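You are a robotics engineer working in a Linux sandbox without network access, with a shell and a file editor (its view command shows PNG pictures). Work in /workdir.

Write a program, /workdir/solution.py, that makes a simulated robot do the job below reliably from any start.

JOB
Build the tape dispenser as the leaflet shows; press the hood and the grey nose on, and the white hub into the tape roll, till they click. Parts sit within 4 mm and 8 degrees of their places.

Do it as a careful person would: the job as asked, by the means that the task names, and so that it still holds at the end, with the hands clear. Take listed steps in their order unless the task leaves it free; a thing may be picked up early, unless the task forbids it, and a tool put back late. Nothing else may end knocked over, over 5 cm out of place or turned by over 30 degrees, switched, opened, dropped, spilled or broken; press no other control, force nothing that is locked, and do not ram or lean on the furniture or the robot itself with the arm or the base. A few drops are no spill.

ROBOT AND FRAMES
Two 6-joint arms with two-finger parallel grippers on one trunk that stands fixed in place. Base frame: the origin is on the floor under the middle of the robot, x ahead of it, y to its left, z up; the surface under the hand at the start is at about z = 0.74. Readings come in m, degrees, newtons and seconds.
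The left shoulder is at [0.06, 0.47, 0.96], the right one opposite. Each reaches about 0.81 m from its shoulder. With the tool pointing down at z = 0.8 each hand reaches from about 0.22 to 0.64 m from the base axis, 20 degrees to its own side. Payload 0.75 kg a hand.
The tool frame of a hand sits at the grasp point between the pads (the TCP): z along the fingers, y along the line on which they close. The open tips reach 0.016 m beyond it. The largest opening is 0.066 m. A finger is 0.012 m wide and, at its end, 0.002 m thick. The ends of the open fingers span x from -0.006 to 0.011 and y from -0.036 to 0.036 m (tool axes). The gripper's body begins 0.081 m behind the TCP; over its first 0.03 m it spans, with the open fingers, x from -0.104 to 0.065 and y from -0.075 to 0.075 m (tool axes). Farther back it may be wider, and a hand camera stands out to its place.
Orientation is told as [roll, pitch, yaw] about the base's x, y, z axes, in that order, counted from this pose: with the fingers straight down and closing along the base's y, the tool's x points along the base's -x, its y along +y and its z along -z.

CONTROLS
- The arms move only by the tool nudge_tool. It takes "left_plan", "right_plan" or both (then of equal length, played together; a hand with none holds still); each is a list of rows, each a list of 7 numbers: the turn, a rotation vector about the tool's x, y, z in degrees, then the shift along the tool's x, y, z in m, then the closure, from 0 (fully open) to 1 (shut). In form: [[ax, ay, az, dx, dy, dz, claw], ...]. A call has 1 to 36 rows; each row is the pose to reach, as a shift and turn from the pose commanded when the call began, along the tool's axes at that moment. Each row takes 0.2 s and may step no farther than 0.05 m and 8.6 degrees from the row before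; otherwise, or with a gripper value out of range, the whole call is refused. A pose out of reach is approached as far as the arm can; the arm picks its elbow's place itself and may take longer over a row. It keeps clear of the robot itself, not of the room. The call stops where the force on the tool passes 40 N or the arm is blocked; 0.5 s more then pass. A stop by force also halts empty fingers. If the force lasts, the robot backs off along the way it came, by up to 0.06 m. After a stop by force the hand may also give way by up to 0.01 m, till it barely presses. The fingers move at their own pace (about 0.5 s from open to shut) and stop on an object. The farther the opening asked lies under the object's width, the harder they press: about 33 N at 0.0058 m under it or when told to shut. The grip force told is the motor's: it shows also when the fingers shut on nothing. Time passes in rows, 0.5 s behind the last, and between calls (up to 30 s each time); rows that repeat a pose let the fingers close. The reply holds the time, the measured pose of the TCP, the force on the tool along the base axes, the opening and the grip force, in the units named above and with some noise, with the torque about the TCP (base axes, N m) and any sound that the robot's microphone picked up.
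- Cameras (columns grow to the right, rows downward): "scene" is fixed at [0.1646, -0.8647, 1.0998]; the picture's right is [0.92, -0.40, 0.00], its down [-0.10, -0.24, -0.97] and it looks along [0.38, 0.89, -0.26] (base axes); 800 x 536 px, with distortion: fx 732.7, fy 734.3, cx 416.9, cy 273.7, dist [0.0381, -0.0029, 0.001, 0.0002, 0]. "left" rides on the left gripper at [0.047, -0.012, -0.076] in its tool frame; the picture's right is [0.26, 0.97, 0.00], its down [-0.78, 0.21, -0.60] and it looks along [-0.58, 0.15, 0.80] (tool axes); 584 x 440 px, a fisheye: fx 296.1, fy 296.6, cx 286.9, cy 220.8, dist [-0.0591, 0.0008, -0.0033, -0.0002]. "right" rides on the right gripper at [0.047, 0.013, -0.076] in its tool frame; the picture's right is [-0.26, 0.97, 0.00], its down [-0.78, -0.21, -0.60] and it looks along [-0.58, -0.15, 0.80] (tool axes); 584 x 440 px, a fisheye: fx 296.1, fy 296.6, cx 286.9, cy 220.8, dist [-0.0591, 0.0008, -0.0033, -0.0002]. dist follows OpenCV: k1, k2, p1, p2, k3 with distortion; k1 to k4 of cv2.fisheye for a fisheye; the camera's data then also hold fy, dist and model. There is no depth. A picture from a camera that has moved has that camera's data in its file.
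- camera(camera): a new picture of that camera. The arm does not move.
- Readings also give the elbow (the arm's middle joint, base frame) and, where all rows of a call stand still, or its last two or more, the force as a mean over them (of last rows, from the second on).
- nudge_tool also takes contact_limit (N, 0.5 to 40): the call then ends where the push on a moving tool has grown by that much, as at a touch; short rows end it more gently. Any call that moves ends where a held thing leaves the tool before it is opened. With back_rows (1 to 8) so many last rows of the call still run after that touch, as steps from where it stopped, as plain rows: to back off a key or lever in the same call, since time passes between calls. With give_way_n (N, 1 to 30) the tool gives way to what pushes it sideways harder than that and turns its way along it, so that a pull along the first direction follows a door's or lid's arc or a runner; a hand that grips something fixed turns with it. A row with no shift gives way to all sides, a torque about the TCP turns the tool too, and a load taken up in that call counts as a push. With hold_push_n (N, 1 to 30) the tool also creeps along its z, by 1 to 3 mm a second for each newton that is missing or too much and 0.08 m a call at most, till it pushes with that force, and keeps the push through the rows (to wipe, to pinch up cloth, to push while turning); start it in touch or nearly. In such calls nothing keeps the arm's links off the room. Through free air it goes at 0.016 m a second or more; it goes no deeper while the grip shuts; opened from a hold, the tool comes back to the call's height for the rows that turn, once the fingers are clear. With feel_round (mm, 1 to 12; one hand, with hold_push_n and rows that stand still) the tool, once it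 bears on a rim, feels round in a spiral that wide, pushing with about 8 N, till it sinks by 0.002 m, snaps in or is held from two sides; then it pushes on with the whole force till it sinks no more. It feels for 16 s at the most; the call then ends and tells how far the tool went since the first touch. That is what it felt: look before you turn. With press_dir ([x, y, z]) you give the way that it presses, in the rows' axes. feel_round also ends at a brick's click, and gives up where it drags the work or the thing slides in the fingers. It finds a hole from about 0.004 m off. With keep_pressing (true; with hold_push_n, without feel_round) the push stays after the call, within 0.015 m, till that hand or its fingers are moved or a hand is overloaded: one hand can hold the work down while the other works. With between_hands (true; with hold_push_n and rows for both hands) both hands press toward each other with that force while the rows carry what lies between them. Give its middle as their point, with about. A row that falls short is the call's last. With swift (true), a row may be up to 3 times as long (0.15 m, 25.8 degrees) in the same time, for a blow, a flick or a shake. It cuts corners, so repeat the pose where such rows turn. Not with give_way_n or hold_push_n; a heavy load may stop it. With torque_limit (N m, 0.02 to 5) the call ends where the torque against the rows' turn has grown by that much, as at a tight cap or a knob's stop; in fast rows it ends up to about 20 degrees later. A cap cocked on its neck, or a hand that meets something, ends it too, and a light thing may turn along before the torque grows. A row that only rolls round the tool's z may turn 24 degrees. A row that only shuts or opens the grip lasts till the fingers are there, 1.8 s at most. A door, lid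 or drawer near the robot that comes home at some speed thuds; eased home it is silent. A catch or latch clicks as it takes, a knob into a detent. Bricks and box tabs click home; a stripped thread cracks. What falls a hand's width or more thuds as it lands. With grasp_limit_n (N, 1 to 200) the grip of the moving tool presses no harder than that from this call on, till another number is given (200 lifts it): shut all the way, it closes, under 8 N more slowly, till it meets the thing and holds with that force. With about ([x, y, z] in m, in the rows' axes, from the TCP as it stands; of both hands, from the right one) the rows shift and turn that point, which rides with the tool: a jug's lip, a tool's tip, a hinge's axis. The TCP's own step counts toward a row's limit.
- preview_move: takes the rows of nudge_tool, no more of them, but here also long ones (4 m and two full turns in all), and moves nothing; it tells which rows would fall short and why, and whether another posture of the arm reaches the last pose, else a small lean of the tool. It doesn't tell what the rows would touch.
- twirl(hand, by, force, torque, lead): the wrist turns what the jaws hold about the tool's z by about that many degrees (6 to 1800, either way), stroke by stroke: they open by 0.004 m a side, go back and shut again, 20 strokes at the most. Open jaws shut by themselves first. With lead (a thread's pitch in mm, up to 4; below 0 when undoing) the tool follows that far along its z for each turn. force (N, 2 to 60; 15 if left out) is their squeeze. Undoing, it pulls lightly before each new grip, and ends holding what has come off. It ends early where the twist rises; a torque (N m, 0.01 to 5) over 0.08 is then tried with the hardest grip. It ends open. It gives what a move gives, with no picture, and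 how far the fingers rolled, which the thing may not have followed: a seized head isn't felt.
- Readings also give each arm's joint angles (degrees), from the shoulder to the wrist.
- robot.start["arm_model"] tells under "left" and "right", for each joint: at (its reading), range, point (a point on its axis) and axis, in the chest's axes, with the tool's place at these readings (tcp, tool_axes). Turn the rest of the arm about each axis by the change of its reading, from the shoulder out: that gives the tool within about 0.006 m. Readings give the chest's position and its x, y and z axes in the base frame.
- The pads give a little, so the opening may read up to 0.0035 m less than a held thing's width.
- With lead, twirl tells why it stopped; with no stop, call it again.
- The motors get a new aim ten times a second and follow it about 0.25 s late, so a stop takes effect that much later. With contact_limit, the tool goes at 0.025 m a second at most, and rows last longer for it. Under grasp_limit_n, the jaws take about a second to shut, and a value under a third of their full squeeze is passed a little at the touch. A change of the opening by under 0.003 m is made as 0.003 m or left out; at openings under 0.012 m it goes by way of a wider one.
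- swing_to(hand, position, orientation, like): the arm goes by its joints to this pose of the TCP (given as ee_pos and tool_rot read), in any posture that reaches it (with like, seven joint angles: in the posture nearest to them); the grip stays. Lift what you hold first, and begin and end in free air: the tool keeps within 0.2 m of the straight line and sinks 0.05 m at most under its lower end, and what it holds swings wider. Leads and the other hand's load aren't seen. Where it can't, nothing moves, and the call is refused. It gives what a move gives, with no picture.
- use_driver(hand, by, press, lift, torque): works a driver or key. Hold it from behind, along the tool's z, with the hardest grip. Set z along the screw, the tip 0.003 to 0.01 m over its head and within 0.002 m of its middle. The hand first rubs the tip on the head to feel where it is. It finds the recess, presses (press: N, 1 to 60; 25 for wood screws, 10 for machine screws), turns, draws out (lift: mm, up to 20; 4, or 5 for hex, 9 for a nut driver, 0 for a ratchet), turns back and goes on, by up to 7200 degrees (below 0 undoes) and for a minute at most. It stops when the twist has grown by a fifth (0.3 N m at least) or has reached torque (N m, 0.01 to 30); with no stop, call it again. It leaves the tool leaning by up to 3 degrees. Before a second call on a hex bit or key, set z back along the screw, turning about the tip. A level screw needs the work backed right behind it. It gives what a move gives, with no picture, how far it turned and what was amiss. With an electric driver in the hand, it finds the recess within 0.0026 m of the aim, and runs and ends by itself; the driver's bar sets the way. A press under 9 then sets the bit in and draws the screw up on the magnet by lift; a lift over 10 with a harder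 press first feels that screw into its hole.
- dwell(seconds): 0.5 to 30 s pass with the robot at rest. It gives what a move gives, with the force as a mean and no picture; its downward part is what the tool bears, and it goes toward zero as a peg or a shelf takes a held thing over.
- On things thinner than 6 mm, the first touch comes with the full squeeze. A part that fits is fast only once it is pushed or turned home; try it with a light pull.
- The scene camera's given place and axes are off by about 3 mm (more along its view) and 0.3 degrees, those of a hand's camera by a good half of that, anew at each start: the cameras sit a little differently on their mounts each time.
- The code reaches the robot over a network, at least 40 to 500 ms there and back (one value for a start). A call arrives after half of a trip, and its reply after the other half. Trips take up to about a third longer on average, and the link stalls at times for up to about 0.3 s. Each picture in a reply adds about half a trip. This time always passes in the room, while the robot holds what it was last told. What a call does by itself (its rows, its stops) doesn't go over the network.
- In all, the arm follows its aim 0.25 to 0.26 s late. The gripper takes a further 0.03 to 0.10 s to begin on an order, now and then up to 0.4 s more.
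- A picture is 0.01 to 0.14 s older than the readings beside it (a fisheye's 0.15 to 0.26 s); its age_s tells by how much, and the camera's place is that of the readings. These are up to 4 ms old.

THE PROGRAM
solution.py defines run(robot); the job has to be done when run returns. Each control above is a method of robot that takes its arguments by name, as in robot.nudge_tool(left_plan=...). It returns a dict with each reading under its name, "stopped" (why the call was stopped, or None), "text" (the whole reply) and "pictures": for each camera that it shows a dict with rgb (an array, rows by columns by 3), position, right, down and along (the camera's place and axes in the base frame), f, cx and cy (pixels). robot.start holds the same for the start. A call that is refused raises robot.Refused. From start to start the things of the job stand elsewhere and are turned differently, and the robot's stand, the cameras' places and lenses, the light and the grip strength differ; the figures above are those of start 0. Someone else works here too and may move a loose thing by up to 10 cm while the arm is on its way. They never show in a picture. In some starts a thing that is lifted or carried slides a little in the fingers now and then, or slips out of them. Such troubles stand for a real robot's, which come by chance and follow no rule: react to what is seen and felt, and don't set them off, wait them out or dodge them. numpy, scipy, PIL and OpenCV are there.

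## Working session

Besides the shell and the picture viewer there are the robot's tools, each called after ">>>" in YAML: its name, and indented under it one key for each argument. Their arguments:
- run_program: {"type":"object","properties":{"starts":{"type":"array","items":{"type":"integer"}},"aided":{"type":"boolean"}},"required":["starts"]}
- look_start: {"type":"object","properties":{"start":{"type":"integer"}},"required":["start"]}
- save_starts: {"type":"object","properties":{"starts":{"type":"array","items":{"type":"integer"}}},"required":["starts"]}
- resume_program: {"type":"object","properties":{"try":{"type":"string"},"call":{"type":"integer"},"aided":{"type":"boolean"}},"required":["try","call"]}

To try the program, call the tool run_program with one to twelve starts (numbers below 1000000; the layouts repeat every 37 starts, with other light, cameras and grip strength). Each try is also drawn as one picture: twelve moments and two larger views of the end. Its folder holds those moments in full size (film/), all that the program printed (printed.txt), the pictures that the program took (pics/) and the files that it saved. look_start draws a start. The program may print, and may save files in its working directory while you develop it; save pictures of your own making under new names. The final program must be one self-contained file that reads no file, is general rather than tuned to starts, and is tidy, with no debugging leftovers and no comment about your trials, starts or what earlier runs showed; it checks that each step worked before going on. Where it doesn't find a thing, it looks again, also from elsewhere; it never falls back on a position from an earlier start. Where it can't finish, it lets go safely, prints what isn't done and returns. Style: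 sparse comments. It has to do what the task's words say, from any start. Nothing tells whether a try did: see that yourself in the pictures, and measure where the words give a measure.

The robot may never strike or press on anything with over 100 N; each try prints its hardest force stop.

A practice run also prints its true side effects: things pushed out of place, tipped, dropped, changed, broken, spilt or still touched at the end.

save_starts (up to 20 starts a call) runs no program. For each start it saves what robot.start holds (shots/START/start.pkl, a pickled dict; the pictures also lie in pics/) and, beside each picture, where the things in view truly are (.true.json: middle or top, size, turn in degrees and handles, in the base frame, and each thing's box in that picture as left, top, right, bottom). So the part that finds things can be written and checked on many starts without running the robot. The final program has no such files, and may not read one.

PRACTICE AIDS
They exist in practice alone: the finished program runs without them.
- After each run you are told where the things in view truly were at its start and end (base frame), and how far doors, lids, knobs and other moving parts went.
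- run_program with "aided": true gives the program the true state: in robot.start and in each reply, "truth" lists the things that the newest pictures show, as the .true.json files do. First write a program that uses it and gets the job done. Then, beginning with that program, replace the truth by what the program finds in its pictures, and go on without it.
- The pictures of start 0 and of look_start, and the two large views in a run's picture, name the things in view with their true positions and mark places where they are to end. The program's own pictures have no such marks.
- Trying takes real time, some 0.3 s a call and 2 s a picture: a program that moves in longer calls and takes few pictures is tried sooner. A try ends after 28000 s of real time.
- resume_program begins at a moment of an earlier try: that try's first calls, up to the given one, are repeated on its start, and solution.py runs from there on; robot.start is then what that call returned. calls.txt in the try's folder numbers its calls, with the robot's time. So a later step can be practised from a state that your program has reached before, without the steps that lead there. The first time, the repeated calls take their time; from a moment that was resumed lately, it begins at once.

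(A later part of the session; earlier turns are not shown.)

```bash
cd /workdir && cat src/e_arm.py
```

```text
# ---------------------------------------------------------------- moving an arm

FULL_GAP = 0.066
SQUEEZE = 4.2 * MM
LONGEST_SPAN = 0.598
# How far each joint trails its aim (degrees) when it last went down or up in angle,
# by: 1, the elbow's reach, the wrist's reach, the lever of the tool about the joint. A load adds its sag per N m.
LAG = np.array([[(-0.17, 0, 0, 0), (-1.25, -3.76, -0.79, -0.33), (-0.13, 3.85, -3.85, 1.08), (-0.2, 0, 0, -2.6), (-0.22, 0, 0, -1.1), (-0.28, 0, 0, 0)],
                [(0.17, 0, 0, 0), (0.19, -2.09, 1.45, -1.39), (0.69, 1.33, -1.33, -0.74), (0.2, 0, 0, -2.6), (0.36, 0, 0, -1.1), (0.28, 0, 0, 0)]]) * DEG
SAG = np.array([(0, -0.5, -0.1, -2, -1.7, 0), (0, -0.2, -0.1, -1.6, -1.2, 0)]) * DEG
STIFFNESS = np.array([45, 265, 227, 50, 37, 10])
FRICTION = np.array([(0.5, 5.6, 4.4, 0, 0.3, 0), (-0.5, -2.6, -3.2, 0, -0.3, 0)])
JOINTS = np.arange(6)
GOING_ALONG = np.array([0, 0.35, 0.55, 0, 0, 0]) * DEG
GENTLE_PACE = np.array([2.5, 0.7, 1.3, 6, 6, 6]) * DEG
WOBBLE = np.array([0.1, 0.12, 0.15, 0.25, 0.25, 0.3]) * DEG


class Trouble(Exception):
    """A step went wrong in a way that a new attempt may mend."""


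class NoRoute(Trouble):
    """No hand can bring a part to its place."""


class Misfit(Trouble):
    """A part does not go into its seat."""


class Arm:
    """One arm. Its pictures teach it how far its joints truly stand from their readings."""

    def __init__(self, robot, side, origin):
        start = robot.start
        self.robot, self.side, self.to_work = robot, side, inv(origin)
        self.chain = Chain(start["arm_model"][side], start["chest position"])
        self.q = self.chain.solve(read_pose(start, side))
        self.way, self.bias, self.claw, self.pace = np.ones(6, int), np.zeros((2, 6)), 0.0, 1.0
        # The error: lasting and passing offsets of the joints, and a shift of the whole arm.
        self.error = np.zeros(15)
        self.doubt = np.diag(np.r_[np.array([1, 1.2, 1.5, 3, 2.5, 3.5]) * DEG, WOBBLE, np.full(3, 6 * MM)] ** 2)
        self.take_readings(start)
        self.aim, self.adrift = self.q.copy(), False
        self.lens = View(start["pictures"][side])
        self.told_mount = self.mount = inv(read_pose(start, side)) @ self.lens.told
        self.held, self.balance, self.heard = None, WOOD_TINT, ""

    def take_readings(self, reply):
        q = self.chain.solve(read_pose(reply, self.side))
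        rough = np.array(reply[self.side + "_joint angles"])[[0, 1, 3, 4, 5, 6]] * self.chain.signs * DEG
        q = q if np.abs(q - rough).max() < 2 * DEG else rough
        keep = np.exp(-np.abs(q - self.q).sum() / (80 * DEG) - 0.01)
        fade = np.r_[np.ones(6), np.full(6, keep), np.ones(3)]
        self.error *= fade
        self.doubt = self.doubt * np.outer(fade, fade) + np.diag(np.r_[np.zeros(6), (1 - keep ** 2) * WOBBLE ** 2, np.full(3, 0.15 * MM) ** 2])
        self.q, self.gap, self.squeeze = q, reply[self.side + "_finger_gap"], reply[self.side + "_finger_force"]
        self.force = self.to_work[:3, :3] @ reply.get(self.side + "_mean force", reply[self.side + "_contact_force"])

    def tool_at(self, q):
        """Where the tool truly is, in the work frame, at these readings."""
        return self.to_work @ shifted(self.chain.tool(q + self.error[:6] + self.error[6:12]), self.error[12:])

    @property
    def tool(self):
        return self.tool_at(self.q)

    @property
    def shoulder(self):
        return apply(self.to_work, self.chain.shoulder)

    @property
    def clicked(self):
        return "snap" in self.heard or "click" in self.heard

    @property
    def has_lost(self):
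        return self.gap < self.held.grasp.least - SQUEEZE or self.squeeze < 5

    @property
    def is_overtaxed(self):
        return self.pace < 0.5 and self.q[1] > 45 * DEG

    def solve(self, T):
        return self.chain.solve(pose(-self.error[12:]) @ inv(self.to_work) @ T) - self.error[:6] - self.error[6:12]

    def strain(self, T, ease=0):
        """How awkward one pose of the tool or each of many is; infinite where it can't be had."""
        q = self.solve(T)
        span = (self.chain.upper + self.chain.fore) * np.cos((q[..., 2] - self.chain.crook) / 2)
        slack, tilt = self.chain.slack(q), np.arccos(np.clip(-T[..., 2, 2], -1, 1))
        excess = np.stack([(span - 0.53) / 0.04, (0.33 - span) / 0.05, (40 * DEG - q[..., 4]) / (15 * DEG),
                           (20 * DEG - slack) / (10 * DEG), (np.abs(q[..., 3]) - 80 * DEG) / (30 * DEG), tilt / (70 * DEG)])
        lowest = (T[..., 2, :3] @ HAND_CORNERS.T).min(-1) + T[..., 2, 3]
        able = (span < LONGEST_SPAN + 3 * MM * ease) & (span > 0.24) & (lowest > TABLE_LEVEL + 4 * MM)
        able &= (q[..., 4] > (17 - 4 * ease) * DEG) & (slack > (6 - 3 * ease) * DEG)
        return np.where(able, (np.maximum(excess, 0) ** 2).sum(0), np.inf)

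    def sensitivity(self):
        J = self.chain.jacobian(self.q + self.error[:6])
        return np.kron(np.eye(2), self.to_work[:3, :3]) @ np.c_[J, J, np.eye(6, 3)]

    def tool_doubt(self):
        H = self.sensitivity()
        return H @ self.doubt @ H.T

    def learn(self, tool, cov):
        """Takes in a measured pose of the tool."""
        before, doubt = self.error, self.doubt
        for _ in range(3):
            H = self.sensitivity()
            gain = doubt @ H.T @ np.linalg.inv(H @ doubt @ H.T + cov)
            self.error = before + gain @ (difference(tool, self.tool, self.tool[:3, 3]) + H @ (self.error - before))
        self.doubt = doubt - gain @ H @ doubt

    def lag(self, q, way):
        tool, places, axes = self.chain.links(q)
        elbow, wrist = np.hypot(*(places[2:4] - places[0]).T[:2])
        levers = (np.cross(tool[:3, 3] - places, -Z) * axes).sum(1)
        model, sag = LAG[way, JOINTS], SAG[way, JOINTS] * (self.held.kind.load if self.held else 0)
        elbow *= np.sign((places[2] - places[0]) @ about_z(q[0])[:, 0])
        return model[:, :3] @ [1, elbow, wrist] + (model[:, 3] + sag) * levers + self.bias[way, JOINTS]

    def mid_lag(self):
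        """The lag at which friction holds the joints without strain."""
        return (self.lag(self.q, self.way) + self.lag(self.q, 1 - self.way)) / 2

    def order(self, control, **arguments):
        try:
            return control(**arguments)
        except self.robot.Refused as refusal:
            raise Trouble(f"a move of the {self.side} arm was refused") from refusal

    def send(self, aims, gap=None, **options):
        """Plays joint aims as rows. Tells whether all of them ran."""
        self.claw = self.claw if gap is None else float(np.clip(1 - gap / FULL_GAP, 0, 1))
        rows, last = [], self.aim
        for aim in aims:
            step = difference(self.chain.tool(aim), self.chain.tool(last), self.chain.tool(last)[:3, 3])
            parts = int(max(np.linalg.norm(step[:3]) / 0.047, np.linalg.norm(step[3:]) / (8.2 * DEG))) + 1
            rows += [last + (aim - last) * (k + 1) / parts for k in range(parts)]
            last = aim
        while rows:
            back = inv(self.chain.tool(self.aim))
            steps = list(itertools.takewhile(lambda T: np.trace(T[:3, :3]) > -0.7, (back @ self.chain.tool(aim) for aim in rows[:36])))
            plan = [[*(rotvec(T) / DEG).tolist(), *T[:3, 3].tolist(), self.claw] for T in steps]
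            reply = self.order(self.robot.nudge_tool, **{self.side + "_plan": plan}, **options)
            self.aim, rows = rows[len(plan) - 1], rows[len(plan):]
            self.take_readings(reply)
            self.heard += str(reply.get("heard", ""))
            if reply["stopped"] or any("out of reach" in key for key in reply):
                self.aim, self.adrift = self.q.copy(), True
                return False
        return True

    def lowering_joint(self, a, b):
        """Of shoulder and elbow the one that lowers the hand, if they pull so against each other that their friction would read as a blow."""
        way, still = (b > a).astype(int), np.abs(b - a)[1:3] < 0.1 * DEG
        way[1:3] = np.where(still, 1 - way[2:0:-1], way[1:3])
        lifted = self.held.kind.load if self.held and way[2] else 0
        seeming = np.linalg.norm(np.linalg.lstsq(self.chain.jacobian(b)[:3].T, FRICTION[way, JOINTS], rcond=None)[0]) * (1 + 0.15 * lifted)
        return None if seeming < 29 or way[1] == way[2] or still.all() else 1 if way[1] else 2

    def in_turns(self, points):
        """Where need be, shoulder and elbow take turns: first the one that lifts, then the other. The idle one goes a little along."""
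        for lowering, group in itertools.groupby(zip([self.q, *points], points), lambda step: self.lowering_joint(*step)):
            starts, ends = zip(*group)
            if not lowering:
                yield from ends
                continue
            a, b = starts[0], ends[-1]
            brisk = np.linalg.norm(self.chain.jacobian(b)[:3] @ (b - a)) > 0.007 * len(ends)
            stairs = np.linspace(a, b, 2 + int(abs(b[2] - a[2]) / ((8 if brisk else 2) * DEG)))
            for c, d in zip(stairs, stairs[1:]):
                top, end = self.chain.tool(np.where(JOINTS == lowering, c, d) - GOING_ALONG), self.chain.tool(d)
                top = self.chain.solve(pose(top[:3, 3] + (end - top)[:3, 2] * self.chain.hand, end[:3, :3]))
                for start, stop in ((c - GOING_ALONG / 2, top), (top + GOING_ALONG / 2, d)):
                    ramp = np.linspace(0, np.pi, 3 + int((np.abs(stop - start) / GENTLE_PACE).max() / self.pace))
                    yield from start + (stop - start) * (1 - np.cos(ramp))[:, None] / 2

    def aims_along(self, points):
        """Aims that take the joints through the points in spite of their friction, and each joint's last run."""
        aims, aim, anchor, run = [], self.aim, self.q.copy(), np.zeros(6)
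        for q in self.in_turns(points):
            onward = (q > anchor) == self.way
            moving = (np.abs(q - anchor) > 0.06 * DEG) | (onward & (run > 0))
            run = np.where(moving, run * onward + np.abs(q - anchor), run)
            self.way = np.where(moving, q > anchor, self.way).astype(int)
            aim, anchor = np.where(moving, q + self.lag(q, self.way), aim), np.where(moving, q, anchor)
            aims.append(aim)
        return aims, run

    def rows_through(self, points, speed):
        """Points a row apart along a line of joint angles, slowing down at its end."""
        points = np.array(points)
        poses = [self.chain.tool(q) for q in points]
        steps = np.array([difference(b, a, a[:3, 3]) for a, b in zip(poses, poses[1:])])
        turned = np.maximum(np.linalg.norm(steps[:, 3:], axis=1), np.abs(np.diff(points, axis=0)).max(1))
        along = np.r_[0, np.cumsum(np.maximum(np.linalg.norm(steps[:, :3], axis=1), 0.27 * turned) + 1e-9)]
        pace = np.ones(max(1, int(np.ceil(along[-1] / (0.2 * speed)))) + 2 * (speed > 0.05))
        if speed > 0.05:
            pace[0], pace[-2:] = 0.6, (0.6, 0.25)
        marks = np.cumsum(pace) / pace.sum() * along[-1]
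        return list(np.array([np.interp(marks, along, points[:, j]) for j in JOINTS]).T)

    def play(self, rows, free=True, gap=None):
        """Moves through joint angles a row apart. In free air it learns from what it falls short."""
        aims, run = self.aims_along(rows)
        if not self.send(aims, gap):
            self.pace = max(0.35, 0.6 * self.pace)
            raise Trouble(f"the {self.side} arm was stopped on its way")
        self.pace = min(1.0, 1.1 * self.pace)
        self.last_miss = difference(self.tool, self.tool_at(rows[-1]), self.tool[:3, 3])  # DEV
        MOVES.append(dict(side=self.side, goal=rows[-1], q=self.q, aim=self.aim, way=self.way, run=run, free=free, adrift=self.adrift, held=self.held and self.held.name, speed=0.025 if len(rows) > 1 and np.abs(rows[-1] - rows[-2]).max() > 0.8 * np.abs(rows[-2] - rows[-3 % len(rows)]).max() else 0.1, bias=self.bias.copy()))  # DEV
        if free:
            miss = np.clip(rows[-1] - self.q, -1.5 * DEG, 1.5 * DEG) * (run > 0.25 * DEG)
            self.bias[self.way, JOINTS] += 0.55 * miss
            self.bias[1 - self.way, JOINTS] += 0.15 * miss

    def follow(self, points, speed=0.18, free=True, gap=None):
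        self.play(self.rows_through([self.q, *points], speed * self.pace), free, gap)

    def line(self, start, end):
        """Joint angles along a straight line of the tool."""
        step = difference(end, start, start[:3, 3])
        count = int(max(np.linalg.norm(step[:3]) / 0.012, np.linalg.norm(step[3:]) / (5 * DEG))) + 1
        points = self.solve(np.array([blend(start, end, k / count) for k in range(count + 1)]))
        if not (self.chain.slack(points).min() > DEG and np.abs(np.diff(points, axis=0)).max() < 40 * DEG):
            raise Trouble(f"the {self.side} arm can't reach that far")
        return list(points[1:])

    def glide(self, T, speed=0.04, free=True):
        self.follow(self.line(self.tool, T), speed, free)

    def approach(self, T, out, distance=0.016):
        """Comes slowly to a pose, each joint from its own side, so that friction acts alike every time."""
        goal, near, far = (self.solve(shifted(T, out * d)) for d in (0, 0.4 * distance, distance))
        if not self.chain.slack(np.array([goal, far])).min() > DEG:
            raise Trouble(f"the {self.side} arm can't reach that far")
        side = np.where(far - goal > 1.2 * WOBBLE, 1, -1)
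        far, near = (goal + side * np.maximum(np.abs(q - goal), least * WOBBLE) for q, least in ((far, 3.5), (near, 0.8)))
        self.play(self.rows_through([self.q, far], 0.04) + [far] + self.rows_through([far, near, goal], 0.025))

    def press(self, limit):
        """Presses straight down, harder and harder, till something clicks or slips. Each joint takes its share, so that nothing is pushed aside."""
        rest, force, start = np.where(JOINTS == 2, self.q + self.mid_lag(), self.aim), 0.0, self.tool
        bend = self.chain.jacobian(self.q)[2] / -STIFFNESS
        while not self.clicked and self.force[2] < limit and force < 2.5 * limit and np.linalg.norm((self.tool - start)[:3, 3]) < 9 * MM:
            force += 3.5
            ran = self.send([rest + bend * force] * 2)
            trace('  press', force, self.force, (self.tool[:3, 3] * 1e3), self.heard)  # DEV
            if not ran:
                return
        self.send([(self.aim + rest) / 2, rest])

    def feel_round(self, force, width):
        down = -self.tool[2, :3]
        if self.send([self.aim] * 3, hold_push_n=force, press_dir=down.tolist(), feel_round=width):
            self.aim, self.adrift = self.q + self.lag(self.q, self.way), True

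    def swing(self, q):
        """Goes through free air by the robot's own joint move, which also makes the aim known again."""
        T = self.chain.tool(q)
        angles = Rotation.from_matrix(T[:3, :3] @ DOWN).as_euler("xyz", degrees=True)
        like = np.insert(q * self.chain.signs / DEG, 2, 0)
        reply = self.order(self.robot.swing_to, hand=self.side, position=T[:3, 3].tolist(), orientation=angles.tolist(), like=like.tolist())
        self.way, self.q = np.where(np.abs(q - self.aim) > DEG, q > self.q, self.way).astype(int), q
        self.take_readings(reply)
        self.aim, self.adrift = q, bool(reply["stopped"])

    def anchor(self):
        """Makes the aim known again after a stop."""
        if self.adrift:
            with contextlib.suppress(Trouble):
                self.swing(self.q + self.mid_lag())

    def set_gap(self, gap, **options):
        self.send([self.aim] * 3, gap, **options)

    def picture(self):
        view = View(self.robot.camera(camera=self.side)["pictures"][self.side])
        return self.place_view(view)

    def place_view(self, view):
        """Gives a picture of the hand's camera its place in the work frame."""
        q = self.chain.solve(view.told @ inv(self.told_mount))
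        self.q = q if np.abs(q - self.q).max() < 5 * DEG else self.q
        view.pose, view.balance, view.arm = self.tool @ self.mount, self.balance, self
        view.hiding = fingers(self.gap, inv(self.mount))
        if self.held:
            view.hiding.append((self.held.shape, inv(self.mount) @ self.held.grip))
        return view
```

```bash
cd /workdir && cat src/j_job.py
```

```text
# ---------------------------------------------------------------- handling the parts

PRESSING = 33


class Hands:
    def __init__(self, bench, planner):
        self.bench, self.planner = bench, planner

    def confirm(self, part, view, least=GOOD_FIT):
        """Corrects a part's pose by a new picture, which has to show it about where it was taken to be."""
        fit = self.bench.fit_part(part, part.pose, [view], spread((1.5, 1.5, 0.7), (1, 1, 2)))
        trace('  confirm', round(fit.quality, 2), fit.count, fmt(difference(fit.pose, part.pose, part.middle)), 'loc', round(view.fit.quality, 2))  # DEV
        if not view.located or fit.quality < least:
            part.sure = False
            raise Trouble(f"the {part.name} is not where it was")
        part.pose = fit.pose

    def reach_for(self, arm, part, grasp, out):
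        """Brings the open fingers round a part, from a little way out."""
        for attempt in range(3):
            tool = part.pose @ grasp.tool
            arm.approach(shifted(tool, out * 0.016), out)
            arm.glide(tool, 0.025)
            self.bench.look(arm)
            miss = difference(inv(tool) @ arm.tool, HERE, TIP)
            trace('  at grasp', fmt(miss))  # DEV
            if np.abs(miss[:3]).max() < (1.5 + attempt) * MM:
                return
            arm.glide(shifted(tool, out * 0.03))
        raise Trouble(f"the {arm.side} hand does not get to the {part.name}")

    def close_on(self, arm, part, grasp):
        grip = inv(arm.tool) @ part.pose
        arm.set_gap(0)
        if not grasp.least - SQUEEZE < arm.gap < grasp.width + 3 * MM:
            part.sure = part.grip is not None
            raise Trouble(f"the fingers missed the {part.name}")
        # The pads centre the part and mostly square it up.
        settling = difference(inv(grasp.tool), grip, TIP) * (0, 1, 0, 0.7, 0, 0.7)
        grip, grasp = motion(settling, TIP) @ grip, copy.copy(grasp)
        if grasp.turn is not None:
            square = arm.gap < grasp.least + 0.5 * MM
            grip = motion(np.r_[0, 0, 0, grip[:3, :3] @ grasp.turn * (1 if square else 0.4)], TIP) @ grip
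            grasp.width, grasp.turn = (grasp.least, None) if square else (arm.gap + MM, grasp.turn)
            trace('  askew', square, arm.gap)  # DEV
        part.grip, part.grasp, arm.held = grip, grasp, part

    def pick(self, arm, part, grasp):
        self.planner.make_room(arm)
        tool = part.pose @ grasp.tool
        out = way_out(tool)
        part.failed.append((arm, grasp))
        self.planner.travel(arm, shifted(tool, out * 0.045), gap=self.planner.opening(part, grasp, tool, (14, 11, 9)))
        self.confirm(part, self.bench.look(arm), part.kind.plainness)
        self.reach_for(arm, part, grasp, out)
        self.close_on(arm, part, grasp)
        self.watch(arm, (1.5, 0.6, 1.5), 1 if grasp.turn is None else 5)
        arm.glide(shifted(arm.tool, Z * 0.035), 0.05)
        self.watch(arm)
        part.failed.pop()

    def watch(self, arm, shift=0.4, turn=0.3):
        """Looks where the hand is and how its part sits in it."""
        part = arm.held
        if arm.has_lost:
            raise Trouble(f"the {part.name} has slipped out")
        self.bench.fit_grip(arm, self.bench.look(arm), shift, turn)
        part.pose = arm.tool @ part.grip

    def let_go(self, arm):
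        part = arm.held
        part.pose, part.grip, arm.held = arm.tool @ part.grip, None, None
        arm.set_gap(self.planner.opening(part, part.grasp, arm.tool, (8, 6, 4.5)))
        arm.glide(shifted(arm.tool, way_out(arm.tool) * 0.04), free=False)

    def set_down(self, arm, place):
        part = arm.held
        self.planner.travel(arm, shifted(place, Z * 0.02) @ inv(part.grip), CARRYING)
        self.watch(arm)
        arm.approach(shifted(place, Z * 0.004) @ inv(part.grip), Z)
        arm.glide(shifted(place, Z * -MM) @ inv(part.grip), 0.02, free=False)
        self.let_go(arm)
        part.pose = level(part.pose @ inv(place)) @ place
        self.confirm(part, self.bench.look(arm), part.kind.plainness)

    def hand_over(self, giver, place, taker, grasp):
        part = giver.held
        self.planner.travel(giver, place @ inv(part.grip), CARRYING)
        self.watch(giver)
        tool = part.pose @ grasp.tool
        out = -tool[:3, 2]
        self.planner.travel(taker, shifted(tool, out * 0.05), gap=grasp.opening(24))
        for distance in (0.018, 0, None):
            view = self.bench.look(taker)
            fit = Fit([view], [(part.shape, part.pose)], self.bench.things() + view.others[:-1], spread(3, 2), part.middle, 2.5, 4)
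            trace('  passing', round(fit.quality, 2), fit.count, fmt(difference(fit.move, HERE, part.middle)), 'loc', round(view.fit.quality, 2))  # DEV
            if fit.quality < 0.35:
                raise Trouble(f"the {taker.side} hand does not see the {part.name}")
            part.pose = taker.tool @ taker.mount @ inv(view.pose) @ part.kind.spun_like(fit.move @ part.pose, part.pose)
            if distance is not None:
                taker.approach(shifted(part.pose @ grasp.tool, out * distance), out)
        given = part.grasp
        self.close_on(taker, part, grasp)
        giver.held = None
        giver.set_gap(given.opening(12))
        giver.glide(shifted(giver.tool, giver.tool[:3, 2] * -0.05))
        self.watch(taker, (1.5, 0.6, 1.5), 1.5)
        self.planner.park(giver)

    def hover(self, arm, seat, over):
        """Lines the part up just above its seat."""
        part = arm.held
        for attempt in range(6):
            arm.approach(over(seat.depth + 2.5 * MM), Z)
            self.watch(arm)
            aim, points = over(seat.depth) @ part.grip, part.shape.points
            low = apply(aim, points)[:, 2]
            foot = points[low < low.min() + 4 * MM]
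            miss = (apply(part.pose, foot) - apply(part.kind.spun_like(aim, part.pose), foot))[:, :2]
            trace('  hover', fmt(seat.miss(part, part.pose)), 'foot', (np.abs(miss).max(0) * 1e3), 'servo', fmt(arm.last_miss)[:3])  # DEV
            if np.abs(miss).max() < seat.play * (1 + attempt / 4):
                return

    def sink(self, arm, seat, over):
        """Lowers the part into its seat, and presses it if it is to click. Tells whether it went in."""
        part, arm.heard = arm.held, ""

        def height():
            trace('  sunk', fmt(seat.miss(part, arm.tool @ part.grip)), arm.force, arm.heard)  # DEV
            return seat.miss(part, arm.tool @ part.grip)[2]

        def is_in():
            return height() < seat.drop + 3.5 * MM and np.hypot(*seat.miss(part, arm.tool @ part.grip)[:2]) < 5 * MM

        # On the rim, the play in the joints makes the part seem some mm lower than it is.
        lowest = seat.drop - 0.5 * MM
        for depth in (6.5 * MM, 9 * MM):
            arm.glide(over(max(seat.depth - depth, lowest)), 0.02, free=False)
            if height() < seat.depth - 4.7 * MM:
                arm.glide(over(lowest), 0.02, free=False)
                break
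            if height() > seat.depth + 1.5 * MM:
                return False
        else:
            arm.feel_round(8, 3)
        if seat.clicks and is_in():
            arm.press(PRESSING)
        return arm.clicked or is_in()

    def insert(self, arm, seat, goal):
        part, local = arm.held, inv(seat.host.pose) @ shifted(goal, -Z * seat.drop)

        def over(height):
            return shifted(seat.host.pose @ local, Z * height) @ inv(part.grip)

        self.planner.travel(arm, over(seat.depth + 0.02), CARRYING)
        self.watch(arm)
        for _ in range(seat.tries):
            self.hover(arm, seat, over)
            if self.sink(arm, seat, over):
                break
            arm.glide(over(seat.depth + 0.024), free=False)
            arm.anchor()
            self.watch(arm, (1.5, 0.5, 1.5), (1, 3, 1))
        else:
            part.failed.append((arm, part.grasp))
            raise Misfit(f"the {part.name} does not go in")
        part.clicked = arm.clicked
        self.let_go(arm)
        part.pose = seat.host.pose @ local
        self.confirm(part, self.bench.look(arm))
        trace(' seated', fmt(seat.miss(part, part.pose)), part.clicked)  # DEV

    def push(self, part):
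        """Presses a part home with the shut fingers."""
        arm, tool = self.planner.poke(part)
        self.planner.make_room(arm)
        self.planner.travel(arm, shifted(tool, Z * 0.03), gap=0)
        self.bench.look(arm)
        arm.approach(shifted(tool, Z * 0.004), Z)
        arm.heard = ""
        arm.glide(shifted(tool, Z * -MM), 0.02, free=False)
        arm.press(PRESSING + 4)
        part.clicked, part.pushes = arm.clicked, part.pushes + 1
        arm.glide(shifted(arm.tool, Z * 0.035), free=False)
        self.confirm(part, self.bench.look(arm))

    def recover(self):
        """Gets both hands clear of whatever they are at, and notes what has been lost."""
        for arm in self.bench.arms:
            part = arm.held
            if part:
                arm.set_gap(0)
            if part and arm.has_lost:
                print(f"The {part.name} has fallen.")
                part.pose, part.grip, part.sure, arm.held = arm.tool @ part.grip, None, False, None
                part.pose = self.bench.dropped(part, part.pose)
            with contextlib.suppress(Trouble):
                if not arm.held and not self.planner.is_clear(arm):
                    arm.set_gap(min(FULL_GAP, arm.gap + 8 * MM))
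                    arm.glide(shifted(arm.tool, way_out(arm.tool) * 0.035), free=False)
        for arm in self.bench.arms:
            with contextlib.suppress(Trouble):
                if arm.held and arm.is_overtaxed:
                    self.planner.draw_in(arm)
                elif arm.held and not self.planner.is_clear(arm):
                    arm.glide(shifted(arm.tool, Z * 0.03), free=False)
            with contextlib.suppress(Trouble):
                if arm.held:
                    self.watch(arm, 1, 2)

    def stand_down(self):
        """Lays down what the hands hold, and takes them away."""
        self.recover()
        for arm in sorted(self.bench.arms, key=lambda a: a.held is not None):
            with contextlib.suppress(Trouble):
                if arm.held:
                    self.set_down(arm, self.planner.aside(arm))
            with contextlib.suppress(Trouble):
                self.planner.park(arm)


# ---------------------------------------------------------------- the job

class Job:
    def __init__(self, robot):
        self.bench = bench = Bench(robot)
        self.planner = Planner(bench)
        self.finder, self.hands = Finder(bench, self.planner), Hands(bench, self.planner)
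        base, hood = bench.base, bench.hood
        self.steps = [(bench.weights, [Seat(base, at(0, y, 24), 16, 1) for y in (-38, -70)]),
                      ([hood], [Seat(base, at(0, -54, 22), 20, 1, clicks=True)]),
                      ([bench.nose], [Seat(hood, at(0, -18, 38.5), 12, 0.7, clicks=True, tries=1)]),
                      ([bench.roller], [Seat(hood, at(0, 16, 34.25), 10, 1.2, drop=2)]),
                      *[([plate], [Seat(base, at(x, 42, 47), 16, 0.6)]) for plate, x in zip(bench.plates, (19, -19))],
                      ([bench.hub], [Seat(bench.roll, HERE, 14, 0.8, clicks=True)]),
                      ([bench.wheel], [Seat(base, at(0, 42, 75, QUARTER_Y), 16, 1)])]

    def settle(self, part, seat):
        """Finishes with a part that lies in its seat."""
        bench = self.bench
        if seat.clicks and not part.clicked and part.pushes < 2:
            return self.hands.push(part)
        home = seat.home(part, part.pose)
        part.pose, part.seat = level(part.pose @ inv(home)) @ home, seat
        if part is bench.hub:
            bench.wheel.pose, bench.wheel.sure = part.pose, True
            bench.parts = [p for p in bench.parts if p not in (bench.hub, bench.roll)] + [bench.wheel]
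        else:
            bench.built.append(part)

    def advance(self, part, seats):
        """Takes the next step that brings a part nearer to a seat."""
        if not seats[0].host.sure:
            return self.finder.find(seats[0].host)
        if not part.sure:
            return self.finder.find(part, [seat.home(part, HERE if part.pose is None else part.pose) for seat in seats])
        for seat in seats:
            if part.grip is None and seat.holds(part, part.pose):
                return self.settle(part, seat)
        goals = [(seat, shifted(goal, Z * seat.drop)) for seat in seats for goal in seat.goals(part)]
        legs = self.planner.route(part, [goal for _, goal in goals])
        arm, grasp, how, place = legs[0]
        if arm.held is not part:
            self.hands.pick(arm, part, grasp)
        elif how == "board":
            self.hands.set_down(arm, place)
        elif how == "air":
            self.hands.hand_over(arm, place, *legs[1][:2])
        else:
            self.hands.insert(arm, next(seat for seat, goal in goals if goal is place), place)

    def install(self, parts, seats):
        def nearness(p):
            return 9 if p.pose is None else -min(np.linalg.norm(p.middle - arm.shoulder) for arm in self.bench.arms)

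        waiting = sorted((p for p in parts if not p.seat), key=nearness)
        for _ in range(30 * len(waiting)):
            part = waiting[0]
            try:
                self.advance(part, [seat for seat in seats if all(p.seat is not seat for p in parts)])
            except Trouble as trouble:
                print(f"Trying again, as {trouble}.")
                trace('TROUBLE', trouble)  # DEV
                self.hands.recover()
                if isinstance(trouble, NoRoute) or isinstance(trouble, Misfit) and part.kind.stands:
                    self.hands.stand_down()
                    if part.grip is None:
                        part.sure, waiting = False, waiting[::-1]
            waiting = [p for p in waiting if not p.seat]
            if not waiting:
                return
        if waiting:
            raise Failure(f"the {waiting[0].name} could not be fitted")

    def review(self):
        """Looks the dispenser over. Tells whether all that shows is still in its place."""
        bench, views = self.bench, []
        for turn in (0, 90 * DEG):
            views += self.finder.look_round(apply(bench.base.pose, np.array([0, -10, 60]) * MM), 0.22, turn=turn)
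            fits = {p: bench.fit_part(p, p.pose, views, spread(2, 2)) for p in bench.built if p.seat and p not in bench.weights}
            if all(fit.count > 30 for fit in fits.values()):
                break
        for part, fit in fits.items():
            trace(' review', part.name, round(fit.quality, 2), fit.count, fmt(part.seat.miss(part, fit.pose)))  # DEV
            if fit.count > 30 and (fit.quality < 0.36 or not part.seat.holds(part, fit.pose)):
                part.seat, part.sure = None, False
                bench.built.remove(part)
        return not self.left_to_do()

    def left_to_do(self):
        return [f"{'pressing home' if part.seat else 'fitting'} the {part.name}" for parts, seats in self.steps for part in parts
                if not part.seat or seats[0].clicks > part.clicked]

    def build(self):
        bench = self.bench
        self.finder.get_bearings()
        self.finder.take_stock([bench.hood, *bench.weights, bench.nose])
        for _ in range(2):
            for parts, seats in self.steps:
                self.install(parts, seats)
            if self.review():
                break


def run(robot):
    job = Job(robot)
    try:
        job.build()
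    except Exception as reason:
        traceback.print_exc(file=sys.stdout)  # DEV
        print(f"Stopping, as {reason}.")
    job.hands.stand_down()
    left = job.left_to_do()
    print("Not done: " + ", ".join(left) + "." if left else "The tape dispenser is built.")
```

```bash
cd /workdir && cat src/g_bench.py
```

```text
# ---------------------------------------------------------------- the bench: where things are

GOOD_FIT = 0.45
GROUND = [(TABLE_TOP, HERE), (BOARD, HERE), (HOLDERS, HERE)]


def peaks(scores, places, apart, count):
    """Indices of the best scores whose places lie apart."""
    chosen, scores = [], np.array(scores, float)
    while len(chosen) < count and np.isfinite(scores.max()):
        chosen.append(scores.argmax())
        scores[np.linalg.norm(places - places[chosen[-1]], axis=1) < apart] = -np.inf
    return chosen


def nearest(P, things, within):
    """The least distance from points to the things, up to a limit."""
    best = within
    for shape, T in things:
        local = apply(inv(T), P)
        local = local[np.all((local > shape.low - best) & (local < shape.high + best), axis=1)]
        if len(local):
            best = min(best, shape.distance(local, max(best, MM)).min())
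    return best


def hover_height(shape, T):
    """How far the shape is above the board and the table."""
    P = apply(T, np.vstack([shape.points, shape.edges[::2, :3]]))
    return np.minimum(BOARD.solids[0].distance(P), P[:, 2] - TABLE_LEVEL).min()


def resting(kind, R, place):
    T = kind.lying(R, *place[:2], 0)
    for _ in range(3):
        T = shifted(T, -Z * hover_height(kind.shape, T))
    return T


def leans_at(place, radius):
    """The turns by which a thing may lean at a place, as it lies over the board's edge."""
    beyond = np.abs(place[:2] - (-0.04, 0)) - (0.14, 0.32)
    k = beyond.argmax()
    outward = np.eye(3)[k] * np.sign(place[k])
    return [UPRIGHT] + [rot(np.cross(Z, outward) * np.arcsin(min(0.45, 7.5 * MM / radius)))] * int(-6 * MM < beyond[k] < radius)


def nose_marks(T, views):
    """How plainly the views show the seam round the nose, and its socket in that one face and in no other."""
    u, v = np.mgrid[-0.8:0.8:81j, -0.7:0.7:11j][..., None]
    slopes = np.c_[u.ravel(), v.ravel(), np.ones(u.size)]
    total, weights = 0.0, 0.3
    for view, out in itertools.product(views, (X, -X, Y, -Y, Z, -Z)):
        up = X if out[2] else Z
        P = apply(T, (out + u * up + v * np.cross(up, out)) * NOSE.high)
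        uv, sight = view.pixels(P), view.pose[:3, 3] - P[40, 5]
        facing = unit(sight) @ T[:3, :3] @ out
        if facing > 0.3 and view.covers(uv).all() and (view.meets(uv[::40, ::5].reshape(-1, 2), [])[2] == ANY).all():
            shade = tints(view.sample(uv))[..., 0]
            rough = np.var(shade.ravel() - slopes @ np.linalg.lstsq(slopes, shade.ravel(), rcond=None)[0])
            seam = 0 if out[2] else np.abs(shade.mean(1) - gaussian_filter1d(shade.mean(1), 4))[48:61].max() ** 2
            weight = facing * min(1.0, view.focal[0] / np.linalg.norm(sight) / 2000) ** 2
            total += weight * (seam / (seam + 0.02 ** 2) + rough / (rough + 0.1 ** 2) * (1 if out[2] < 0 else -1))
            weights += weight
    return total / weights


def level(T, height=0.0):
    return pose(np.r_[T[:2, 3], height], about_z(np.arctan2(T[1, 0], T[0, 0])))


class Bench:
    def __init__(self, robot):
        self.robot, self.kinds = robot, kinds()
        k = self.kinds
        self.weights, self.hood, self.nose = [Part("weight", k["weight"]) for _ in range(2)], Part("hood", k["hood"]), Part("nose", k["nose"])
        self.roller = Part("roller", k["roller"], at(-120, -65.3, 11))
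        self.plates = [Part("side plate", k["plate"], at(x, 220, 43)) for x in (34, -14)]
        self.hub, self.roll = Part("hub", k["hub"], at(-115, 70, 29)), Part("tape roll", k["roll"], at(-115, 210, 30))
        self.base, self.wheel, self.roll.sure = Part("base", k["base"], HERE), Part("hub with the roll", k["wheel"]), False
        self.parts = [self.base, *self.weights, self.hood, self.nose, self.roller, *self.plates, self.hub, self.roll]
        self.built, self.arms, self.furniture, self.scene = [self.base], [], [], None
        self.marks = painted_points(self.things(), -Z, (-210, -350, 0), (130, 350, 0), 30)

    def things(self, *without):
        """All that is known to stand on the table, beginning with what is built."""
        parts = self.built + [p for p in self.parts if p not in self.built]
        return [(p.shape, p.pose) for p in parts if p.pose is not None and p.grip is None and p not in without] + GROUND

    def clutter(self, but=None):
        """What may be in the way of a view or a hand, besides the things."""
        found = list(self.furniture)
        for arm in self.arms:
            if arm is not but:
                found += [(HAND, arm.tool), *fingers(arm.gap, arm.tool)] + ([(arm.held.shape, arm.tool @ arm.held.grip)] if arm.held else [])
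        return found

    def find_board(self, scene):
        """The work frame in the robot's frame, or None."""
        poses = flat_poses((330, 680, 10), (-250, 260, 10), (-20, 21, 4), 749)
        scene.pose = scene.told
        for k in peaks(scene.colour_match(*self.marks, poses), poses[:, :3, 3], 0.03, 3):
            scene.pose = inv(poses[k]) @ scene.told
            scene.set_balance(self.things())
            fit = Fit([scene], self.things(), [], spread((12, 12, 2), (0.3, 0.3, 3)), np.zeros(3), rounds=4)
            if fit.quality > GOOD_FIT:
                scene.pose = inv(fit.move) @ scene.pose
                return level(poses[k] @ fit.move, poses[k][2, 3])
        return None

    def find_leaflet(self, views):
        marks = painted_points([(LEAFLET, HERE)], X, (0, -210, 0), (0, 20, 100), 50)
        poses = flat_poses((90, 300, 8), (-250, 260, 8), (-30, 31, 5), -9)
        fits = []
        for k in peaks(sum(v.colour_match(*marks, poses) for v in views), poses[:, :3, 3], 0.025, 5):
            fit = Fit(views, [(LEAFLET, poses[k])], self.things(), spread(12 * ON_A_LEVEL[:3], 5 * ON_A_LEVEL[3:]), apply(poses[k], -0.1 * Y), rounds=4)
            fits.append((fit.quality * (fit.count > 80), k, fit.move @ poses[k]))
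            if fits[-1][0] > 0.62:
                break
        quality, _, place = max(fits)
        if quality > GOOD_FIT:
            self.furniture = [thing for thing in self.furniture if thing[0] is not LEAFLET_STAND] + [(LEAFLET_STAND, place)]

    def leaflet_gap(self, place):
        """How far a place is from the leaflet; nothing, while that is not found."""
        return sum(nearest(place[None], [thing], 0.1) for thing in self.furniture if thing[0] is LEAFLET_STAND)

    def locate(self, arm, view):
        """Finds from the things in a hand's picture where its camera truly is. Tells whether it could."""
        things, others, tcp = self.things(), self.clutter(arm), arm.tool[:3, 3]
        view.set_balance(things)
        guess, doubt = view.pose, 3 * arm.tool_doubt() + spread(1, 0.2)
        fit = Fit([view], things, others, doubt, tcp, rounds=4 if doubt[3, 3] > DEG ** 2 else 3, loose=len(self.built))
        if fit.quality < 0.55:
            draws = np.random.default_rng(0).multivariate_normal(np.zeros(6), doubt + spread(4, 1), 1500)
            moves = np.array([motion(step, tcp) for step in draws])
            view.pose = inv(moves[view.colour_match(*self.marks, moves).argmax()]) @ guess
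            certain = self.things(*(p for p in self.parts if not p.sure))
            second = Fit([view], certain, others, spread(5, 1.5), tcp, rounds=4, loose=len(self.built))
            fit, view.pose = (second, view.pose) if second.quality > fit.quality + 0.08 else (fit, guess)
        view.located = fit.quality > GOOD_FIT and fit.count > 60
        if view.located:
            view.pose = inv(fit.move) @ view.pose
            view.set_balance(things)
            for part in self.built:
                part.pose = level(fit.slide) @ part.pose
            arm.learn(view.pose @ inv(arm.mount), fit.cov + spread(0.15, 0.04))
            arm.balance = view.balance
        view.others, view.fit = others, fit
        return view.located

    def look(self, arm):
        view = arm.picture()
        self.locate(arm, view)
        return view

    def look_on(self):
        """A new picture of the scene camera."""
        view = View(self.robot.camera(camera="scene")["pictures"]["scene"])
        view.pose, view.balance, view.others = self.scene.pose, self.scene.balance, self.clutter()
        view.pose = inv(Fit([view], self.things(), view.others, spread(2, 0.3), np.zeros(3)).move) @ view.pose
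        return view

    def align_camera(self, arm, views):
        """Corrects the camera's place on the hand by where the open fingers show."""
        if not views:
            return
        poses = [v.pose for v in views]
        for view in views:
            view.pose, view.hiding = arm.told_mount, []
        fit = Fit(views, fingers(FULL_GAP), [], spread(1.8, 0.18), arm.told_mount[:3, 3])
        if fit.quality > 0.3:
            arm.mount = inv(fit.move) @ arm.told_mount
        for view, T in zip(views, poses):
            view.pose, view.hiding = T, fingers(FULL_GAP, inv(arm.mount))

    def fit_part(self, part, place, views, cov, rounds=3):
        fit = Fit(views, [(part.shape, place)], self.things(part) + self.furniture, cov, apply(place, part.kind.middle), step=2.5, rounds=rounds)
        fit.pose = part.kind.spun_like(fit.move @ place, place)
        return fit

    def fit_grip(self, arm, view, shift, turn):
        """Measures how the held part sits in the fingers: within so many mm and degrees as before, or slid. Gives the fit's quality."""
        part, tool = arm.held, view.pose @ inv(arm.mount)
        axes, place, view.hiding = np.kron(np.eye(2), tool[:3, :3]), tool @ part.grip, view.hiding[:2]
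        fit, slid = (Fit([view], [(part.shape, place)], self.things() + view.others, axes @ cov @ axes.T, apply(tool, TIP), 2.5, rounds)
                     for cov, rounds in ((spread(shift, turn), 3), (spread((4, 1, 4), (2, part.kind.twist, 2)), 4)))
        fit = slid if slid.quality > fit.quality + 0.06 and slid.quality * slid.count > 1.1 * fit.quality * fit.count else fit
        trace('  grip', round(fit.quality, 2), fit.count, 'SLID' * (fit is slid), fmt(difference(inv(tool) @ fit.move @ place, part.grip, TIP)), 'loc', round(view.fit.quality, 2), 'gap', arm.gap)  # DEV
        if fit.quality > 0.3:
            part.grip = part.kind.spun_like(inv(tool) @ fit.move @ place, part.grip)
        view.hiding = view.hiding + [(part.shape, inv(arm.mount) @ part.grip)]
        return fit.quality

    def lay_flat(self, part, fit, views):
        """Fits again on the level floor, if the part lies on it."""
        kind, R, middle = part.kind, fit.pose[:3, :3], apply(fit.pose, part.kind.middle)
        up = R @ (np.sign(R[2]) * (np.abs(R[2]) == np.abs(R[2]).max()))
        flat = resting(kind, rot(unit(np.cross(up, Z)) * angle_between(up, Z)) @ R, middle)
        props = [thing for thing in self.things(part) if thing[0] not in (BOARD, TABLE_TOP)]
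        may_lean = len(leans_at(middle, kind.radius)) > 1 or nearest(apply(fit.pose, part.shape.edges[:, :3]), props, 2 * MM) < 2 * MM
        if angle_between(up, Z) > (7 if may_lean else 16) * DEG or abs(apply(flat, kind.middle)[2] - middle[2]) > 4 * MM:
            return fit
        second = self.fit_part(part, flat, views, spread((2, 2, 0.5), 3 * ON_A_LEVEL[3:]), 2)
        return second if second.quality > fit.quality - (0.035 if may_lean else 0.25) else fit

    def clearance(self, part, place):
        """How far the part would be from all other things."""
        return nearest(apply(place, np.vstack([part.shape.points, part.shape.edges[::2, :3]])), self.things(part), 0.03)

    def dropped(self, part, place):
        """The part's pose, let straight down till it touches."""
        for _ in range(25):
            room = self.clearance(part, place)
            if room < 0.2 * MM:
                break
            place = shifted(place, -Z * room)
        return place

    def top_at(self, P, part):
        """The height of what would bear the part at each of some places."""
        rays = unit(P - 8 * Z)
        return np.maximum(8 + rays[:, 2] * cast(8 * Z, rays, self.things(part))[0], TABLE_LEVEL)

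    def laid(self, part, R, place):
        """The part's pose, turned by R and resting at a place, be it on the floor or on another thing."""
        T, top = resting(part.kind, R, place), self.top_at(place[None], part)[0]
        return T if top < MM else self.dropped(part, shifted(T, Z * (top + 0.02)))

    def free_spots(self, part):
        """Places on the board where the part can stand, with the room round each."""
        spots = np.array([(x, y, 0) for x in range(-150, 90, 15) for y in range(-290, 300, 15)]) * MM
        ring = np.c_[circle(2 * part.kind.radius, sides=12), np.full(12, 4 * MM)]
        things = [thing for thing in self.things(part) + self.furniture if thing[0] not in (BOARD, TABLE_TOP)]
        spots = spots[np.all(np.abs(spots[:, :2] - (-0.04, 0)) < np.array([0.135, 0.315]) - part.kind.radius, axis=1)]
        return spots, np.array([nearest(np.vstack([spot + ring, spot + ring * (0.4, 0.4, 1)]), things, 0.04) for spot in spots])

    def set_down_places(self, part, rests):
        """Poses of the part, lying in those ways at free spots that are handy for either arm or for both."""
        (spots, rooms), chosen = self.free_spots(part), []
        merit = 5 * rooms - 0.05 * np.exp((0.011 - rooms) / (2 * MM)) - 0.2 * np.linalg.norm(spots - part.pose[:3, 3], axis=1)
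        reaches = [np.linalg.norm(spots - arm.shoulder, axis=1) for arm in self.arms]
        for reach in (*reaches, np.maximum(*reaches)):
            chosen += peaks(merit - np.abs(reach - 0.5), spots, 0.07, 2)
        return [part.kind.lying(about_z(a * DEG) @ R @ same, *spots[k, :2], 0) for k in set(chosen) for R, period in rests
                for same in part.kind.same for a in range(0, period, 15)]

    def floor_grid(self, step):
        """Places on the table, so many mm apart, and the number of their rows."""
        xs, ys = np.arange(-244, 200, step) * MM, np.arange(-450, 420, step) * MM
        return np.stack(np.meshgrid(xs, ys, [0], indexing="ij"), -1).reshape(-1, 3), len(xs)

    def sight(self, view, P):
        """How well a view shows each of some places on the table, from 0 to 1."""
        uv = view.pixels(P)
        distance, inside = np.linalg.norm(P - view.pose[:3, 3], axis=1), view.covers(uv, 20)
        inside[inside] = view.meets(uv[inside], self.things() + view.others)[0] > distance[inside] - 0.03
        return inside * view.sharpness(distance)

    def suspects(self, part, views, count):
        """Places at which the views show the part's colour and outline, where nothing is known to be."""
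        kind, (floor, rows) = part.kind, self.floor_grid(4)
        spanned = cv2.getStructuringElement(cv2.MORPH_ELLIPSE, (1 + 2 * int(kind.radius / (14 * MM)),) * 2)
        floor[:, 2] = cv2.dilate(self.top_at(floor, part).reshape(rows, -1), spanned).ravel()
        P = floor + Z * 0.55 * min(kind.thickness, 0.026)
        colour, seen, sizes = 0.0, [], []
        for view in views:
            depth, odd, tint = view.strangeness(self.things(part) + view.others)
            uv, distance = view.pixels(P), np.linalg.norm(P - view.pose[:3, 3], axis=1)
            seen.append((view.sample((uv - 1) / 3, depth) > distance - 4 * MM) * view.covers(uv, 8))
            sizes.append(seen[-1] * np.minimum(view.focal[0] / distance / 1500, 1.5))
            colour += seen[-1] * np.sqrt(view.sample((uv - 1) / 3, (odd * looks_like(tint, kind.paint)).astype(np.float32)))
        colour = cv2.GaussianBlur(((colour / (0.3 + sum(seen))) ** 2).reshape(rows, -1), (0, 0), kind.radius / (14 * MM)).ravel()
        sketches = kind.sketches(kind.lying(about_z(a * DEG) @ R, 0, 0, 0) for R, period in kind.rests for a in range(0, period, 20))
        outline = np.zeros((len(P), len(sketches)))
        for view, size in zip(views, sizes):
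            some = np.flatnonzero(size * (colour > 0.03))
            if len(some):
                outline[some] += size[some, None] * view.sketch_match(sketches, kind.paint, floor[some], 1.7 * MM)
        score = outline.max(1) / (0.3 + sum(sizes)) * np.sqrt(colour + 0.15)
        return [P[k] for k in peaks(np.where(score > max(0.05, 0.4 * score.max()), score, -np.inf), P, 1.4 * kind.radius, count)]

    def tumbled(self, part, place, views):
        """Poses near a place, turned anyhow, at which the part's outline agrees best with the views."""
        kind, poses = part.kind, part.kind.tumbles()
        places, sketches = place + np.mgrid[-3:4, -3:4, -2:5].reshape(3, -1).T * kind.radius / 7, kind.sketches(poses)
        score = sum(view.sketch_match(sketches, kind.paint, places, kind.radius / 14) for view in views)
        return [shifted(poses[k], places[score[:, k].argmax()]) for k in np.argsort(-score.max(0))[:12]]

    def identify(self, part, place, views, likely=()):
        """The best fit of the part near a place, over the ways in which it can lie. None if the views don't show the place."""
        kind, things = part.kind, self.things(part) + self.furniture
        views = [v for v in views if v.covers(v.pixels(place), 8) and v.meets(v.pixels(place[None]), v.others)[2][0] == ANY]
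        views = sorted(views, key=lambda v: np.linalg.norm(v.pose[:3, 3] - place) / v.focal[0])[:4]
        if not views:
            return None

        def unrest(*more):
            return sum(v.unrest(place, 1.25 * kind.radius, [*more, *things]) for v in views)

        def ranked(guesses, cov, rounds):
            fits = [self.fit_part(part, T, views, cov, rounds) for T in guesses]
            for fit in fits:
                afloat = np.clip(50 * (abs(self.clearance(part, fit.pose)) - 1.2 * MM), 0, 0.5)
                fit.score = fit.quality + 1 - unrest((part.shape, fit.pose)) / bare - afloat
                fit.score += 0.8 * nose_marks(fit.pose, views) if part is self.nose else 0
            return sorted(fits, key=lambda f: -f.score)

        bare = unrest() + 1e-6
        guesses = [self.laid(part, lean @ about_z(a * DEG) @ R, place) for R, period in kind.rests for a in range(0, period, 30)
                   for lean in leans_at(place, kind.radius)]
        fits = ranked(guesses, spread((5, 5, 2), (5, 5, 10)), 1)[:8] + ranked(self.tumbled(part, place, views), spread(3, 8), 2)[:3]
        guesses = [f.pose for f in fits] + [T for T in likely if np.linalg.norm(apply(T, kind.middle) - place) < 0.04]
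        fits = ranked(guesses, spread(3, 6), 3)
        turned = [self.laid(part, fits[0].pose[:3, :3] @ R, apply(fits[0].pose, kind.middle)) for R in LOOKALIKES]
        best, *others = sorted(fits + ranked(turned, spread(2.5, 5), 3), key=lambda f: -f.score)
        fit = self.lay_flat(part, best, views)
        fit.pose = max((fit.pose @ pose(R=R) for R in kind.same), key=lambda T: round(T[2, 2], 3))
        fit.score, fit.lead = best.score, best.score - max([0, *(f.score for f in others if kind.turn_between(f.pose, best.pose) > 25 * DEG)])
        return fit
```

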